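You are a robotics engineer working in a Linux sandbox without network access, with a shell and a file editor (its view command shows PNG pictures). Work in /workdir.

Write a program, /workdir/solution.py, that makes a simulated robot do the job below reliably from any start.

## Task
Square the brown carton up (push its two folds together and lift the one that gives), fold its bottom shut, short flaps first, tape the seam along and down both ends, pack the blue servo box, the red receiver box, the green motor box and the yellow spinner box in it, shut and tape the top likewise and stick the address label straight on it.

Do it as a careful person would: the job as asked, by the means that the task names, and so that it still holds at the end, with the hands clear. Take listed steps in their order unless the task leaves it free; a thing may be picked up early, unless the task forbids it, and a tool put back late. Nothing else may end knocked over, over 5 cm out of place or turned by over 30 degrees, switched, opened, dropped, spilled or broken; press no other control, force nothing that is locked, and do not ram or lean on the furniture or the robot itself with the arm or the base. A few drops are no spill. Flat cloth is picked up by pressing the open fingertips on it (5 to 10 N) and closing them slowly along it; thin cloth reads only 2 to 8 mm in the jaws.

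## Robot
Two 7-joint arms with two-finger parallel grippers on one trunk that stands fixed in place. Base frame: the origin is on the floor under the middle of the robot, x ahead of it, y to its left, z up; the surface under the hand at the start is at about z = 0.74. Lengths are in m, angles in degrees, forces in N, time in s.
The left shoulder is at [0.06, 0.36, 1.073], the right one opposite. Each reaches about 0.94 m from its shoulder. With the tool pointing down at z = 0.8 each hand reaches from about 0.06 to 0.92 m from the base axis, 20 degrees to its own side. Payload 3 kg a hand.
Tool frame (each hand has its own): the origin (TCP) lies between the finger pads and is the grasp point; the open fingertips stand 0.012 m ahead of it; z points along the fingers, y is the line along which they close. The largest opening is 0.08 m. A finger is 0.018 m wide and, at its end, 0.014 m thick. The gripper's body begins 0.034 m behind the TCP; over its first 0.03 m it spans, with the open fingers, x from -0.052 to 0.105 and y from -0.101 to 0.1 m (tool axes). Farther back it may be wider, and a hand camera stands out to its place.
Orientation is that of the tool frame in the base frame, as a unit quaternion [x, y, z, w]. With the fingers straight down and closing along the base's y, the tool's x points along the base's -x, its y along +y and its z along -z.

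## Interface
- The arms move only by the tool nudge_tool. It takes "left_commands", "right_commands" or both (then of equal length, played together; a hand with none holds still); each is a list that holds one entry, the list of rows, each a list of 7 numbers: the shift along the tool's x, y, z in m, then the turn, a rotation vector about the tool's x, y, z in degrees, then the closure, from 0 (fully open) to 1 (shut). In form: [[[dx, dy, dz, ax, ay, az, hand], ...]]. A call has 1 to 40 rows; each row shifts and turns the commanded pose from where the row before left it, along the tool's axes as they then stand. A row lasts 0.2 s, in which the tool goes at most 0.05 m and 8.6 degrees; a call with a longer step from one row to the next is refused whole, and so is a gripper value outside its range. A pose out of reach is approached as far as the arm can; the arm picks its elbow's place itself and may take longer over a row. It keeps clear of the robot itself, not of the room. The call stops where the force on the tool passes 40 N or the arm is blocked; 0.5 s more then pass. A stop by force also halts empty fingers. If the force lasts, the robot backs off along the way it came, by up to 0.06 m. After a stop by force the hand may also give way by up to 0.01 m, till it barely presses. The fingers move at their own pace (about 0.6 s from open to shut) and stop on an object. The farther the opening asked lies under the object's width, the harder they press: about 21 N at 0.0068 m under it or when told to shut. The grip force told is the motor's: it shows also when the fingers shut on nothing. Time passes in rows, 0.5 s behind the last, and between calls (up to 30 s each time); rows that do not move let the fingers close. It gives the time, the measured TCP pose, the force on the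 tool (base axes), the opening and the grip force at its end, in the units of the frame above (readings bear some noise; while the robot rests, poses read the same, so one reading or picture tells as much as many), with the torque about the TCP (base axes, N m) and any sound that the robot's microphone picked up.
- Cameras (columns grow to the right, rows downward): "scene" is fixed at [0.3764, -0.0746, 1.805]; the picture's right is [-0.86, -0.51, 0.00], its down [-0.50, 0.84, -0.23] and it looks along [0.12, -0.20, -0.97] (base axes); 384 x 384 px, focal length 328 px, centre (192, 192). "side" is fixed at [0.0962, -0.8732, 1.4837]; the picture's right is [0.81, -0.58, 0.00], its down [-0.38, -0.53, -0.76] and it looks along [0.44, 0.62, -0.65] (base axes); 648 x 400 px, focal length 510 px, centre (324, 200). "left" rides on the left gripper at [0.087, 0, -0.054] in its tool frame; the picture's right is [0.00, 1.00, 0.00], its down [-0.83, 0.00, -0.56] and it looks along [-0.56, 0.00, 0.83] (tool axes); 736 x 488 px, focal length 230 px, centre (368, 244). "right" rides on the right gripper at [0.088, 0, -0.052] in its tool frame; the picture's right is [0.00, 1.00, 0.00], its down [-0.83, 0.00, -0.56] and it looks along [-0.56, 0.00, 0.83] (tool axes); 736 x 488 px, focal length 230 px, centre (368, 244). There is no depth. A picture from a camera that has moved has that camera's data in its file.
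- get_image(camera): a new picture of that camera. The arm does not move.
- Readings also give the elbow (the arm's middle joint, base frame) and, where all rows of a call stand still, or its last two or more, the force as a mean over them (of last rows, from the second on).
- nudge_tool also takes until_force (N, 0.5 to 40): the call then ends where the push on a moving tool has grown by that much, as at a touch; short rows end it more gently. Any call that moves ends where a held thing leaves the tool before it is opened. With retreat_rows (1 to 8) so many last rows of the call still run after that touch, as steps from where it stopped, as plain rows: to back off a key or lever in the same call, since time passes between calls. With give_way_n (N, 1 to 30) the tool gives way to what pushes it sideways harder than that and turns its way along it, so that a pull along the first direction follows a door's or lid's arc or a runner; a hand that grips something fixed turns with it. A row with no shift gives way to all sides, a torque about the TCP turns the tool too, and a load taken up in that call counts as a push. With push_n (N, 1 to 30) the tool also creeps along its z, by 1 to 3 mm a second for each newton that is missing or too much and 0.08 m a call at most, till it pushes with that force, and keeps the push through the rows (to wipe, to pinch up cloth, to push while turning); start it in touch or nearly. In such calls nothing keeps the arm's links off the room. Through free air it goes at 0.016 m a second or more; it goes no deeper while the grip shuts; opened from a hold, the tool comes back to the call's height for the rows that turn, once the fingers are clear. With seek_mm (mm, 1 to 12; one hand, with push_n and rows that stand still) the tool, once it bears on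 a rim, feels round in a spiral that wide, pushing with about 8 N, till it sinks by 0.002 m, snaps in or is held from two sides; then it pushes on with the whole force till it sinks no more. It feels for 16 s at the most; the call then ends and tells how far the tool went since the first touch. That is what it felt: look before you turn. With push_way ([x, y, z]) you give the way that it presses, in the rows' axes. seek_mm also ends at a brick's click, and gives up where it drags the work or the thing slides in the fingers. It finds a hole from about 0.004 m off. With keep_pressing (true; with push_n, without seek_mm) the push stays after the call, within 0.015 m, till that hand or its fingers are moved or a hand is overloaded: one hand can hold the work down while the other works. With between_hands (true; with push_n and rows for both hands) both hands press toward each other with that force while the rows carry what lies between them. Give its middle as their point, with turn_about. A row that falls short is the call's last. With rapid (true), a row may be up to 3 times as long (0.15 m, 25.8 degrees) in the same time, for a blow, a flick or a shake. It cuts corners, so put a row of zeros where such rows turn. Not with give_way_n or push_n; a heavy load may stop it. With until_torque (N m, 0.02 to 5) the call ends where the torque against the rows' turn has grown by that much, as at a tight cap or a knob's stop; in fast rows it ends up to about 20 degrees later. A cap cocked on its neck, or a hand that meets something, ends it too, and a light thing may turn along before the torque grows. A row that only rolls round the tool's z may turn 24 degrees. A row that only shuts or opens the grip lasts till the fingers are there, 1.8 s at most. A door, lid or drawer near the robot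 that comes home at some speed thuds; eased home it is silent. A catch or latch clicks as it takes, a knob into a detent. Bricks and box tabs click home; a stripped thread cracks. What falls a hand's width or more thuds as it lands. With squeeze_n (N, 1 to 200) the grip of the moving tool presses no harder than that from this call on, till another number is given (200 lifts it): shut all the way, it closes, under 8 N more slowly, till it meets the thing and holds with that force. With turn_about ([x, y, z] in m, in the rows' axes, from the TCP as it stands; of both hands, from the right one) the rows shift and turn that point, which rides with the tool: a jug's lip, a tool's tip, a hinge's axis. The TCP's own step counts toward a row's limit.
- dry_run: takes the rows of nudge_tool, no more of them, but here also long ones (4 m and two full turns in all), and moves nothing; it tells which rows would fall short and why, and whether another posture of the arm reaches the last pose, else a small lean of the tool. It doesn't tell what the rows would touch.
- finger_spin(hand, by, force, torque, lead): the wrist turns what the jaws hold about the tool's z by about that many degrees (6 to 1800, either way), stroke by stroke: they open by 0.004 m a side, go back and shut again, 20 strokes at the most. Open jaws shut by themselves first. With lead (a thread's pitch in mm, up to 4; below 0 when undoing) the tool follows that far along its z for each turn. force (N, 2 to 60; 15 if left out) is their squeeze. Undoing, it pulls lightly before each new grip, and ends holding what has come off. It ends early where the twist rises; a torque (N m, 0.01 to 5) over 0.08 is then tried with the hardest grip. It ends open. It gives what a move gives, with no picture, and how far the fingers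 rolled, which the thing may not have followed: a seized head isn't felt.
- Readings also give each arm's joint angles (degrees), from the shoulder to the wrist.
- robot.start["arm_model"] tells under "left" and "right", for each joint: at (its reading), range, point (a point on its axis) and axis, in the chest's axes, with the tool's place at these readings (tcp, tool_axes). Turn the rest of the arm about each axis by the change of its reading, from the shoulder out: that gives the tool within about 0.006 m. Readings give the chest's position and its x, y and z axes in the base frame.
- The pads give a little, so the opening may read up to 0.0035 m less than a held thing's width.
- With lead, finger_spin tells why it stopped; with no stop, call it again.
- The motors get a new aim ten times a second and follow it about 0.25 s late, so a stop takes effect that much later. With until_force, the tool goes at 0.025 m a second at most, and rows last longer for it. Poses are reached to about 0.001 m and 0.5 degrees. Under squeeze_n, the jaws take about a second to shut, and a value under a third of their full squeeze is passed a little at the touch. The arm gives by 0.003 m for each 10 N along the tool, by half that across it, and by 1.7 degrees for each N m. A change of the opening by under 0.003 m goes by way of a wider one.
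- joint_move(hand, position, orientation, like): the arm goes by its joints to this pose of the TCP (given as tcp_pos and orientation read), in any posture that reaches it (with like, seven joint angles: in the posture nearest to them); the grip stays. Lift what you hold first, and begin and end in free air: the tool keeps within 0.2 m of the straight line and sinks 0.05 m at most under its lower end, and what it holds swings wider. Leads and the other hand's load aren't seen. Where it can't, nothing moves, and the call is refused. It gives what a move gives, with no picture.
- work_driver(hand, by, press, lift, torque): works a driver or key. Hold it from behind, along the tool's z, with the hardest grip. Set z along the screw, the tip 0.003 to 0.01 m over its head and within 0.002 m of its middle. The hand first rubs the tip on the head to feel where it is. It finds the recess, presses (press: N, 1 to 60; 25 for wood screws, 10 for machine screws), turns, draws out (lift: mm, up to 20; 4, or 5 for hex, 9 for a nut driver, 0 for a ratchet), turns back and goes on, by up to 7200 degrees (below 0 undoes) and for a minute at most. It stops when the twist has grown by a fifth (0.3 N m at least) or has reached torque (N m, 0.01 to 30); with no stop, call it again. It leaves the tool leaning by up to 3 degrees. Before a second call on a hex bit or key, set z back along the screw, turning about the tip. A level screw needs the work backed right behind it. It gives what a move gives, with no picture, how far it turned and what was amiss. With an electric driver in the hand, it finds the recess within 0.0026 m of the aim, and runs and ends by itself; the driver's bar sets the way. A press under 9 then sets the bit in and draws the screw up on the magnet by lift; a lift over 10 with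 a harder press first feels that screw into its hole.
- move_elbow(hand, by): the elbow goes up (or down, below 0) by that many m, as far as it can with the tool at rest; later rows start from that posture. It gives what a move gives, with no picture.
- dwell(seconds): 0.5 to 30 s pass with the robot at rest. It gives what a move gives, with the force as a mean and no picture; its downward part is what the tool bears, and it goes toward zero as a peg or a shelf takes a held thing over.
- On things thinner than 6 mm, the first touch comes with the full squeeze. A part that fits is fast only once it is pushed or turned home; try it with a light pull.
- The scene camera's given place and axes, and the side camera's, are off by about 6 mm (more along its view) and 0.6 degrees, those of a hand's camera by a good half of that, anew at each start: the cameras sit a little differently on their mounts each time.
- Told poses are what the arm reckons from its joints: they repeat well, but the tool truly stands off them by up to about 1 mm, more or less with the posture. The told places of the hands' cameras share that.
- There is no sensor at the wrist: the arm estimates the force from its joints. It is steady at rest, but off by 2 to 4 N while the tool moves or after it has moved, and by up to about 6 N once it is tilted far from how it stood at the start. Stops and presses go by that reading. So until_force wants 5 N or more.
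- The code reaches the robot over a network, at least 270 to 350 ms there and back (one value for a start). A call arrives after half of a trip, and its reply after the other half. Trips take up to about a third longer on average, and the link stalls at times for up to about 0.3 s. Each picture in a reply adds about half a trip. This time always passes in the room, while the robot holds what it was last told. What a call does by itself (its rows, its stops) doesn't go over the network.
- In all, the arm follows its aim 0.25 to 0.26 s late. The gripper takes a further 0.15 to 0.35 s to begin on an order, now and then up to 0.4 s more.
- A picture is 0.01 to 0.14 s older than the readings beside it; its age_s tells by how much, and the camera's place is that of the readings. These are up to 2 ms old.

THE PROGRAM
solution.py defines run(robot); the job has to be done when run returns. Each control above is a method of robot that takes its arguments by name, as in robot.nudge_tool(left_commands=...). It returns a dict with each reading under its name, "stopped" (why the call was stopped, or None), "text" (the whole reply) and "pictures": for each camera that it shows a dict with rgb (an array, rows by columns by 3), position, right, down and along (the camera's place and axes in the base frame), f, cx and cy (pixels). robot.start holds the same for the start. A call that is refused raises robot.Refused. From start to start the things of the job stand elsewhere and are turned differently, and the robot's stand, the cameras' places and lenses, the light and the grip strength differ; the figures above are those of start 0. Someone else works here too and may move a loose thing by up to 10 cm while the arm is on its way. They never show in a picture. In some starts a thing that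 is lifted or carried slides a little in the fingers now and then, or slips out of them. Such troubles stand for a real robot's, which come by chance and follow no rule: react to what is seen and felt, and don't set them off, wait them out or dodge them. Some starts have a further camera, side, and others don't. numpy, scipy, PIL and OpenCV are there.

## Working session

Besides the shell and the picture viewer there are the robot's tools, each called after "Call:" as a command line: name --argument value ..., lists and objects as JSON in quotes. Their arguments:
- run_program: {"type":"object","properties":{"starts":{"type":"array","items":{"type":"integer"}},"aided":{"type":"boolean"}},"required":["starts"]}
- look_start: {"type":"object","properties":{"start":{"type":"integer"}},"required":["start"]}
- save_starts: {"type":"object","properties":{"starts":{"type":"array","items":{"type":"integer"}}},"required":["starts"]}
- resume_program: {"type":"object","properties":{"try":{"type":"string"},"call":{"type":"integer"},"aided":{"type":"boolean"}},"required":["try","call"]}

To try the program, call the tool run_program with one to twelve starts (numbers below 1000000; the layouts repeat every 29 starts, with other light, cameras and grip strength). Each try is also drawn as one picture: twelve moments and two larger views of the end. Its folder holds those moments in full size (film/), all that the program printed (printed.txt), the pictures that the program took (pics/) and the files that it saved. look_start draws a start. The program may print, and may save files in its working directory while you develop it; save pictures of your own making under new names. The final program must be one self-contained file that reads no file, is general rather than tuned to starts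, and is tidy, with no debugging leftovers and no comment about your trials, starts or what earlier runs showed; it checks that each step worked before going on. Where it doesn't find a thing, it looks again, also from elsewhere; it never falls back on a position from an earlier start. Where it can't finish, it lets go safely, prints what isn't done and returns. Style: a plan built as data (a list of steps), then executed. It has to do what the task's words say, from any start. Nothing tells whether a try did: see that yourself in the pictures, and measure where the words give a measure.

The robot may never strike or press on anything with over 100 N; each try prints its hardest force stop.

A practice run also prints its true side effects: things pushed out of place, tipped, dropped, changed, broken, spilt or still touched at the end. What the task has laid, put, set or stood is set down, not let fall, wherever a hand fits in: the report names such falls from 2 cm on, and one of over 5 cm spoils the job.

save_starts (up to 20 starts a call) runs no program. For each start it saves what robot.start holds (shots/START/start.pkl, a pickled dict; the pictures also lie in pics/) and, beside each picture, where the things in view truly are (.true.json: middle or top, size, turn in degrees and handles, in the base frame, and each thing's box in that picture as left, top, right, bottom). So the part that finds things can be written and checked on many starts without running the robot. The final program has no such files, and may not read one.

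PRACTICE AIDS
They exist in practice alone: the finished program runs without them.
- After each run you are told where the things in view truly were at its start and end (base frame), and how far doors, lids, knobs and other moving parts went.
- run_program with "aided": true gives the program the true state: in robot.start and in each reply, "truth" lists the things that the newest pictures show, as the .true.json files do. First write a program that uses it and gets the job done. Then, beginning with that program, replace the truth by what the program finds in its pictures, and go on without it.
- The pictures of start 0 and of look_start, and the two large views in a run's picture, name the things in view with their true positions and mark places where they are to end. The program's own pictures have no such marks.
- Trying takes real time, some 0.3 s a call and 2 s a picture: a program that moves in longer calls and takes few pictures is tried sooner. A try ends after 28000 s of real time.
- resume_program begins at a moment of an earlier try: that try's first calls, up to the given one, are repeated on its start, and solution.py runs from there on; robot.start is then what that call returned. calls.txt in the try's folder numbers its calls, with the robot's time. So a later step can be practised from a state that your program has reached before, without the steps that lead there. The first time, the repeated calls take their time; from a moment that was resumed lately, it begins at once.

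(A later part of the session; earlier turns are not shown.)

```bash
cd /workdir; awk '/==== 20 /{p=1} /==== 99 /{p=0} p' runs/089_start101/log.txt | sed -E 's/q-?[0-9][-0-9,]* ?//g' | cut -c1-230 | sed -n '8,48p'; echo; awk '/==== 9 /{p=1} /==== 10 /{p=0} p' runs/089_start101/log.txt | sed -E 's/q-?[0-9][-0-9,]* ?//g' | cut -c1-200 | tail -32 | grep -v SLIDE; cat /tmp/w/m2.py
```

```text
[373] nudge hold_shut:1899 t967 |R 602,-347,885 F2,-1,1 w0.0 
[374] nudge hold_shut:1901 t970 |R 564,-438,1006 F2,-1,1 w79.9 
   FIT card 537,-304 -0.8 .55 d -0,5 0.4
[376] nudge grip_gun:1813 t976 |R 450,-620,1100 F1,-1,-0 w79.9 
[377] joint grip_gun:1813 t980 |L 475,-304,860 F-1,-1,10 w23.9 |R 450,-620,1100 F0,0,1 w79.9 
[378] nudge grip_gun:1816 t984 |R 506,-726,937 F-0,0,0 w56.0 
   FIT gun 697,-763 -1.1 .74 d 5,-1 0.0
[380] nudge home_in:1475 t986 |R 511,-726,838 F0,-1,1 w56.0 
   FIT gun 695,-763 -1.4 .69 d -2,-1 -0.3
[382] nudge home_in:1475 t990 |R 508,-726,778 F0,0,0 w56.0 
[383] nudge grip_gun:1819 t992 |R 508,-726,777 F1,-0,2 w22.0 ## gun[556,-710,769 y-1 t0] 
[384] get_i tape:1915 ## gun[556,-710,769 y-2 t0] 
[385] nudge carry_gun:1843 t998 |R 627,-520,950 F1,-2,-1 w22.0 ## C[545,-229,792 y-1 t90] gun[668,-526,920 y-34 t55] 
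[386] nudge carry_gun:1843 t1003 |R 744,-314,1067 F1,-1,-2 w22.0 ## gun[753,-297,1020 y134 t101] 
[387] get_i tape:1917 ## gun[753,-297,1019 y134 t101] 
[388] nudge tape:1917 t1006 |R 763,-314,957 F1,-0,-1 w22.0 ## gun[763,-297,909 y150 t101] 
[389] get_i tape:1917 ## gun[763,-296,909 y150 t101] 
[390] nudge tape:1917 t1012 |R 748,-315,978 F4,-2,-2 w23.1 ## C[544,-229,792 y-1 t90] red[539,-345,755 y180 t0] gun[751,-298,929 y147 t100] 
[391] nudge tape:1917 t1017 |R 747,-315,1000 F5,-2,-2 w23.2 ## gun[750,-298,951 y148 t99] 
[393] nudge tape:1917 t1025 |R 684,-314,1042 F2,-2,3 w22.0 ## gun[697,-298,993 y118 t100] 
[395] nudge tape:1917 t1028 |R 672,-314,1042 F2,-1,12 w22.0 ## gun[686,-297,994 y109 t100] 
[397] nudge tape:1917 t1031 |R 639,-313,1045 F2,-1,5 w22.0 ## gun[657,-297,999 y86 t100] 
[399] nudge tape:1917 t1034 |R 591,-311,1048 F3,-2,12 w22.0 ## gun[613,-298,1002 y47 t96] 
[400] nudge tape:1918 t1036 |L 475,-219,924 F-0,-4,-0 w23.9 ## Bt=42 gun[613,-298,1002 y50 t96] 
[401] nudge tape:1920 t1039 |L 537,-236,869 F0,-1,3 w0.0 
[402] nudge tape:1921 t1041 |L 538,-237,859 F-1,1,14 w0.0 
[404] nudge tape:1922 t1044 |R 544,-310,1049 F1,-3,7 w22.0 ## gun[567,-297,1003 y39 t96] 
[406] nudge tape:1922 t1046 |R 492,-308,1049 F2,-2,10 w22.0 ## gun[518,-300,1004 y3 t91] 
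[408] nudge tape:1922 t1052 |R 366,-306,1038 F2,-1,-2 w22.0 ## C[544,-230,792 y-1 t90] Ft=87 gun[405,-299,1003 y-1 t90] 
[410] nudge tape:1922 t1058 |R 298,-306,995 F2,-1,-1 w22.0 <right hand out of reach, approached as far as the arm can: row 23 (row 23: the arm would meet the robot's body; short by 0.004 m and 1.0 degrees)> ## Ft=85 gun[347,-298,9
[411] nudge tape:1922 t1059 |R 299,-306,995 F2,-1,-1 w22.0 <right hand out of reach, approached as far as the arm can: row 1 (row 1: the arm would meet the robot's body; short by 0.007 m and 3.0 degrees)>
   TROUBLE OutOfReach("right hand out of reach, approached as far as the arm can: row 1 (row 1: the arm would meet the robot's body; short by 0.007 m and 3.0 deg
   peak 16 

[186] get_i tape:1917 ## gun[775,-304,1093 y151 t97] 
[187] nudge tape:1917 t495 |R 786,-316,1029 F1,-1,-2 w22.0 ## gun[785,-307,980 y178 t91] 
[188] get_i tape:1917 ## Rw=92 gun[784,-306,980 y178 t91] 
[189] nudge tape:1917 t501 |R 771,-316,1050 F3,-3,-3 w22.3 <heard: rip, rip> ## gun[771,-306,1001 y178 t91] 
[190] nudge tape:1917 t506 |R 769,-316,1074 F4,-1,-2 w22.4 <heard: rip> ## gun[770,-306,1024 y178 t91] 
[192] nudge tape:1917 t514 |R 706,-317,1115 F1,-2,5 w22.0 <heard: rip> ## gun[719,-308,1067 y178 t90] 
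[194] nudge tape:1917 t517 |R 695,-317,1118 F2,-3,10 w22.0 ## gun[709,-308,1069 y170 t91] 
[196] nudge tape:1917 t520 |R 660,-317,1120 F1,-2,5 w22.0 <heard: rip> ## gun[678,-308,1073 y27 t91] 
[198] nudge tape:1917 t523 |R 613,-319,1122 F0,-2,8 w22.0 <heard: rip> ## gun[635,-309,1076 y5 t90] 
[199] nudge tape:1918 t525 |L 497,-229,998 F-1,-2,-2 w23.9 ## C[552,-238,866 y-179 t90] Bt=0 Ft=1 gun[635,-309,1076 y7 t91] 
[200] nudge tape:1920 t528 |L 559,-245,943 F1,-2,1 w0.0 ## gun[635,-309,1076 y6 t91] 
[201] nudge tape:1921 t530 |L 560,-245,934 F-3,1,13 w0.0 ## gun[635,-309,1076 y5 t90] 
[203] nudge tape:1922 t532 |R 566,-318,1122 F2,-1,5 w22.0 <heard: rip> ## C[552,-239,866 y-179 t90] Ft=0 gun[589,-308,1077 y9 t91] 
[205] nudge tape:1922 t535 |R 513,-319,1122 F1,-1,9 w22.0 <heard: rip, rip> ## gun[539,-309,1079 y6 t91] 
[207] nudge tape:1922 t540 |R 388,-321,1111 F2,-1,4 w22.0 <heard: rip, rip> ## gun[426,-311,1078 y3 t91] 
[209] nudge tape:1922 t546 |R 317,-321,1063 F-1,-2,-2 w22.3 <heard: rip> ## gun[364,-311,1044 y3 t91] 
[210] nudge tape:1922 t552 |R 274,-321,1007 F-4,-2,-3 w22.4 ## C[553,-238,866 y-179 t90] Ft=1 gun[325,-310,1005 y2 t90] 
[212] nudge tape:1922 t554 |R 274,-321,996 F-5,-2,-0 w22.5 <heard: rip> ## gun[325,-310,993 y3 t90] 
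[214] nudge tape:1922 t556 |R 274,-322,969 F-4,-2,-1 w22.5 <heard: rip> ## gun[326,-311,966 y2 t90] 
[216] nudge tape:1922 t564 |R 304,-322,1043 F0,-1,-1 w22.5 ## gun[345,-312,1012 y2 t91] 
[218] nudge tape:1922 t567 |R 316,-321,1151 F0,-2,-1 w22.5 <heard: snap> ## gun[353,-312,1116 y2 t91] 
[219] nudge tape:1923 t570 |L 558,-96,1083 F-1,-3,0 w0.0 ## C[552,-235,866 y-179 t90] 
[220] nudge carry_gun:1843 t578 |R 506,-725,806 F-0,1,-2 w22.0 ## gun[553,-709,790 y-1 t8] 
[221] nudge lay_gun:1851 t580 |R 507,-725,778 F-0,1,5 w22.0 ## gun[556,-709,769 y-1 t0] 
[222] nudge leave_gun:1830 t582 |R 507,-725,778 F0,1,0 w56.0 
[223] nudge leave_gun:1832 t586 |R 506,-724,926 F-0,-0,0 w56.0 
[224] nudge see_carton:1449 t591 |L 516,-202,1054 F-0,-2,-0 w79.9 |R 604,-422,1053 F0,-0,1 w79.9 ## Bt=1 
   SEE 556,-312 y1.9 a85,84,84,86 sk-1 .52 err -0.7,-0.2 y0.9 true 90,90,90,90
[227] nudge is_taped:1930 t598 |L 435,-300,1012 F1,-1,1 w79.9 |R 449,-620,1099 F0,-1,-0 w79.9 
[229] nudge is_taped:1930 t606 |L 350,350,1100 F1,-0,-2 w79.9 |R 677,-324,1010 F-0,-1,0 w79.9 
   TAPE [1. 1. 1.]
   peak 13 
import sys,pickle,glob,cv2,numpy as np
# m2.py cols scale run:start:n[:x0,y0,x1,y1] ...
cols=int(sys.argv[1]); sc=float(sys.argv[2]); ims=[]; C={}
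for a in sys.argv[3:]:
    r,s,n,*crop=a.split(':'); d=glob.glob(f'/workdir/runs/{r}_start{s}')+glob.glob(f'/workdir/runs/{r}_start{s}_*'); d=d[0]
    if d not in C: C[d]=pickle.load(open(d+'/shots.pkl','rb'))
    x=next(x for x in C[d]['shots'] if x['n']==int(n)); raw=x['shot']['rgb']; raw=np.fromfile(d+'/shots.bin',np.uint8,raw[1],offset=raw[0]) if isinstance(raw,tuple) else raw; im=cv2.imdecode(raw,cv2.IMREAD_COLOR)[...,::-1].copy()
    if crop: x0,y0,x1,y1=map(int,crop[0].split(',')); im=im[y0:y1,x0:x1]
    im=cv2.resize(im,None,fx=sc,fy=sc,interpolation=cv2.INTER_AREA if sc<1 else cv2.INTER_CUBIC)
    cv2.putText(im,f'{s}:{n}',(5,18),0,0.6,(255,0,255),2); ims.append(im)
while len(ims)%cols: ims.append(ims[0]*0)
cv2.imwrite('/tmp/w/o.png',np.vstack([np.hstack(ims[i:i+cols]) for i in range(0,len(ims),cols)]))
```

```bash
cd /tmp/w; python t3.py 089:101 089:100 089:103 089:105 089:107 089:108 089:110 089:111 089:113 089:115 | grep NEW | cut -c1-420; python m2.py 2 1 089:101:384 089:101:387 089:101:389 089:101:392
```

```text
089:101 NEW | -0.6/2/93 5.7/-0/86 5.6/1/77 5.2/-0/85 5.5/1/85 5.4/0/84 5.8/1/88 5.4/1/82 5.4/0/82 5.2/0/78 5.3/-0/74 5.2/0/69 5.3/-0/74 5.1/-0/74 4.9/-0/76 | -0.7/2/96 8.8/2/79 10.3/1/62 8.5/-0/79 7.9/-0/79 8.1/-0/76 8.3/-0/81 13.7/-0/69 14.0/-0/57 14.1/-0/71 13.9/-0/64
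089:100 NEW | -0.4/1/96 -0.3/-0/93 -0.0/0/94 -0.3/0/95 -0.4/-0/94 -0.4/0/95 -0.1/-0/94 -0.1/0/93 -0.2/0/93 -0.2/0/92 -0.1/0/95 0.4/-0/49 0.4/-0/52 0.1/0/59 0.3/-0/66 | -0.3/0/95 -0.2/-1/94 -0.3/0/90 -0.1/0/96 -0.4/-0/91 -0.4/-1/92 -0.3/-0/94 -0.4/-0/90 -0.3/-0/92 -0.1/-0/89 0.2/-1/97 -0.2/-0/88 -0.2/-0/64 -0.2/-1/59 -0.6/-1/80
089:103 NEW | -0.0/2/94 3.8/1/94 4.0/2/96 3.8/1/94 4.0/1/96 3.9/1/95 4.0/1/93 4.0/1/94 4.1/1/95 4.0/1/93 4.1/1/95 3.9/0/94 4.0/0/88 4.0/0/86 3.6/0/91 | -0.2/2/95 3.3/1/95 3.0/1/98 3.1/1/95 3.2/1/95 3.5/1/93 3.3/1/95 3.2/1/95 3.0/1/94 3.0/1/94 3.0/1/95 3.0/0/88 3.3/1/92 3.2/1/93 3.0/1/90
089:105 NEW | 0.3/-0/100 0.4/-0/94 0.4/-1/98 0.5/-0/98 0.5/-0/95 0.3/-0/97 0.7/-0/98 1.1/0/100 1.0/1/90 1.1/0/87 1.0/0/100 -2.0/1/72 -3.1/-1/71 -3.7/-2/74 -0.2/-1/92 | 0.2/0/100 0.4/-1/97 0.3/-1/95 0.6/0/97 0.7/-0/95 0.8/0/98 0.7/0/100 0.9/1/100 0.9/0/97 1.3/1/90 0.8/0/100 1.0/0/78 1.0/0/89 -2.1/0/72 0.8/-0/95
089:107 NEW | -0.5/-0/95 7.5/-1/85 7.4/-1/80 7.2/-1/82 7.2/-1/76 7.2/-0/76 7.4/0/88 7.8/1/86 7.4/0/85 7.5/1/89 7.8/1/85 7.1/-1/74 7.1/-0/70 7.1/-1/74 7.3/-0/77 | -0.2/0/96 6.1/-1/81 6.4/0/86 6.0/-1/82 5.9/-1/77 6.3/0/97 7.8/2/88 7.0/2/89 6.2/0/95 6.2/0/86 5.9/-0/93 5.9/0/95 5.9/-0/93 5.6/-1/96 5.5/-1/92
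089:108 NEW | -0.6/1/96 -0.6/-1/94 -0.7/-1/94 -0.6/-0/94 -0.5/-1/96 -0.5/-1/95 -0.7/-1/95 -0.4/-0/96 -0.4/-0/96 -0.3/-1/96 -0.3/-1/96 -0.5/-1/90 0.2/0/88 -0.3/-1/86 -0.4/-1/82
089:110 NEW | -0.2/-0/96 3.7/-1/93 3.8/-1/90 3.5/-1/86 3.7/-1/90 3.7/-1/91 3.6/-1/91 3.6/-1/91 3.6/-1/89 3.7/-1/89 3.6/-1/93 3.8/-1/77 3.8/-1/71 4.1/-1/81 3.4/-1/86 | 0.0/0/98 4.3/-1/92 4.7/-0/87 4.2/-1/79 4.3/-1/95 4.4/-0/95 4.3/-0/88 4.0/-1/86 4.2/-0/87 4.2/-0/91 4.1/-0/90 4.1/-1/94 3.9/-1/91 4.3/-0/96 4.2/-1/88
089:111 NEW | -0.6/1/96 -0.4/-1/88 -0.6/0/94 -0.4/0/92 -0.7/0/87 -0.7/-0/87 -0.7/-0/86 -0.7/-0/89 -0.6/0/91 -0.3/1/86 -0.9/-1/79 -2.8/0/56 -2.9/-0/57 -2.8/0/56 -0.5/-0/88 | -0.6/0/94 -0.4/-1/94 -0.5/-0/92 -0.0/-0/94 -0.5/-0/91 -0.4/-0/91 -0.4/-0/86 -0.7/-1/87 -0.5/-0/86 -0.7/-1/73 -0.8/-1/94 -1.2/-1/76 -1.2/-1/79 -1.0/-1/75 -0.9/-1/72
089:113 NEW | -0.2/-0/95 0.2/-1/93 -0.2/-1/92 -0.2/-1/95 -0.0/-1/93 0.0/-1/94 0.2/-1/94 0.0/-1/92 0.0/-1/92 0.1/-1/95 0.2/-1/95 0.9/0/88 1.0/0/87 0.9/-0/88 0.2/-1/91
089:115 NEW | -0.6/-1/95 0.2/-2/94 0.1/-2/93 0.1/-2/95 0.1/-2/95 0.1/-2/94 0.2/-1/94 0.4/-1/96 0.1/-1/93 -0.0/-2/94 0.2/-1/96 0.2/-2/92 0.1/-1/85 0.6/-1/97 0.3/-2/90 | -0.6/-1/97 -0.1/-1/93 -0.0/-1/92 -0.2/-1/95 -0.2/-1/93 -0.3/-1/93 -0.2/-1/93 -0.1/-1/96 -0.1/-1/93 -0.4/-1/91 -0.2/-1/96 -0.6/-2/92 -0.1/-1/94 -0.3/-2/89 -0.6/-2/87
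```

View /tmp/w/o.png

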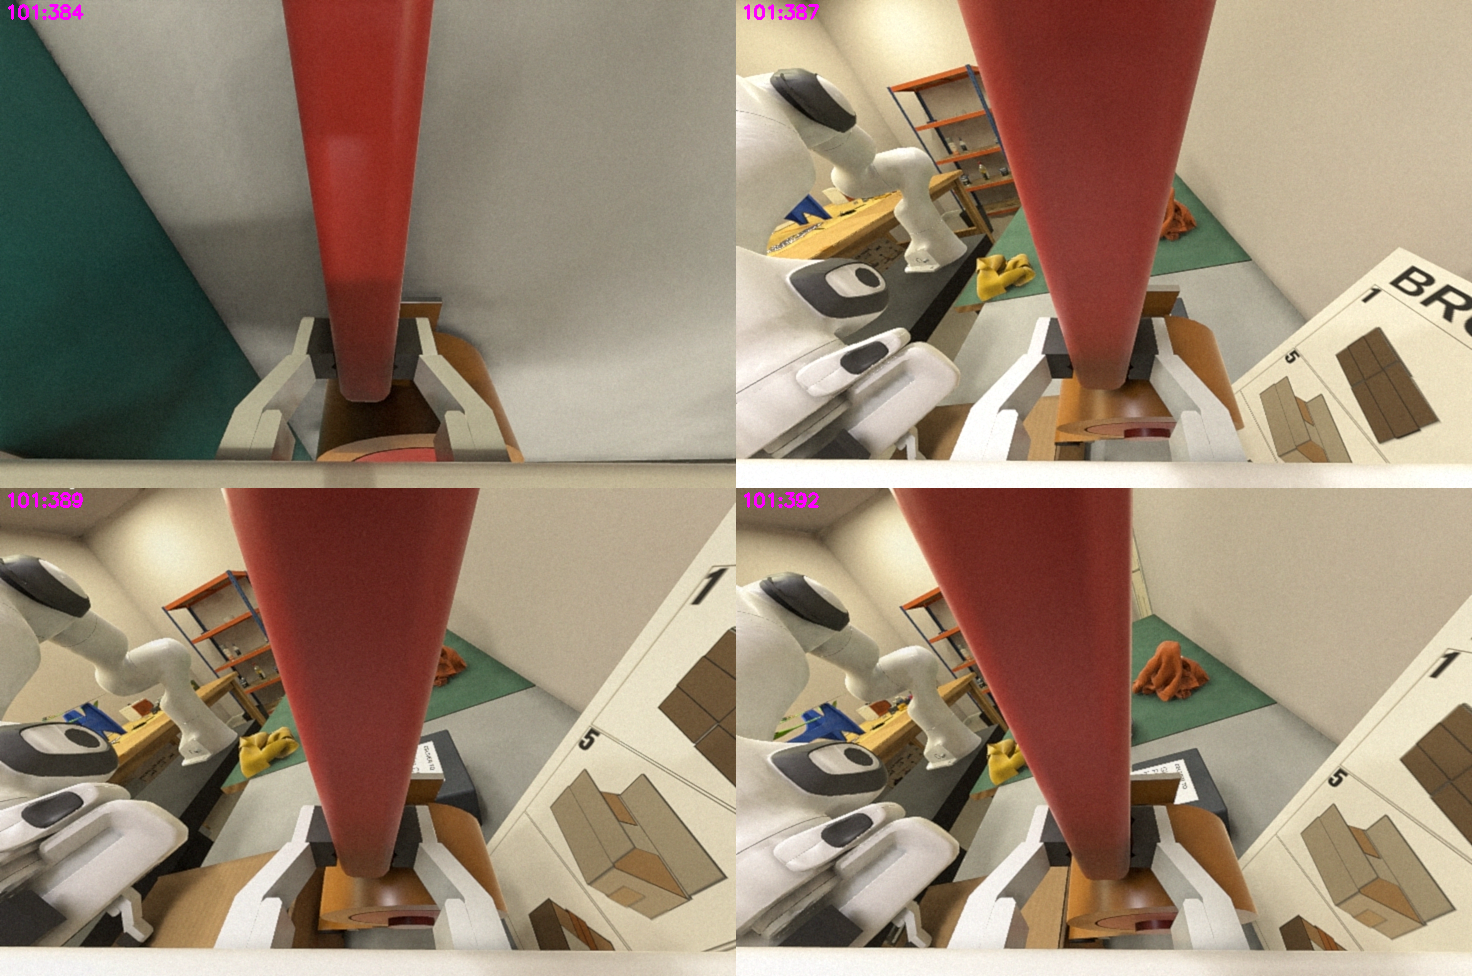

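```bash
cd /workdir; ls; wc -l src/*.py; cat dev/build.py
```

```text
__pycache__
dev
pics
runs
shots
solution.py
src
start0
   341 src/p1_base.py
   335 src/p2_vision.py
   152 src/p3_poses.py
   319 src/p4_bench.py
   140 src/p5_eyes.py
   771 src/p6_job.py
    30 src/p7_run.py
  2088 total
#!/usr/bin/env python3
"""build.py final | build.py [key=value ...]"""
import sys, glob, json, py_compile, re
src = ''.join(open(f).read() for f in sorted(glob.glob('/workdir/src/p*.py')))
open('/tmp/w/v.py', 'w').write(src)
if sys.argv[1:] != ['final']:
    conf = {k: (int(v) if v.isdigit() else v) for k, v in (a.split('=') for a in sys.argv[1:])}
    src += open('/workdir/dev/wrap.py').read().replace('@CONF@', json.dumps(conf))
    if 'resume' in conf:
        for r in conf['resume'].split(','): print(r, [l.strip() for l in open(f"/workdir/runs/{r}/log.txt") if l.startswith(f"==== {conf.get('state', conf['step'])} ")][:1])
open('/workdir/solution.py', 'w').write(src); py_compile.compile('/workdir/solution.py', doraise=True)
```

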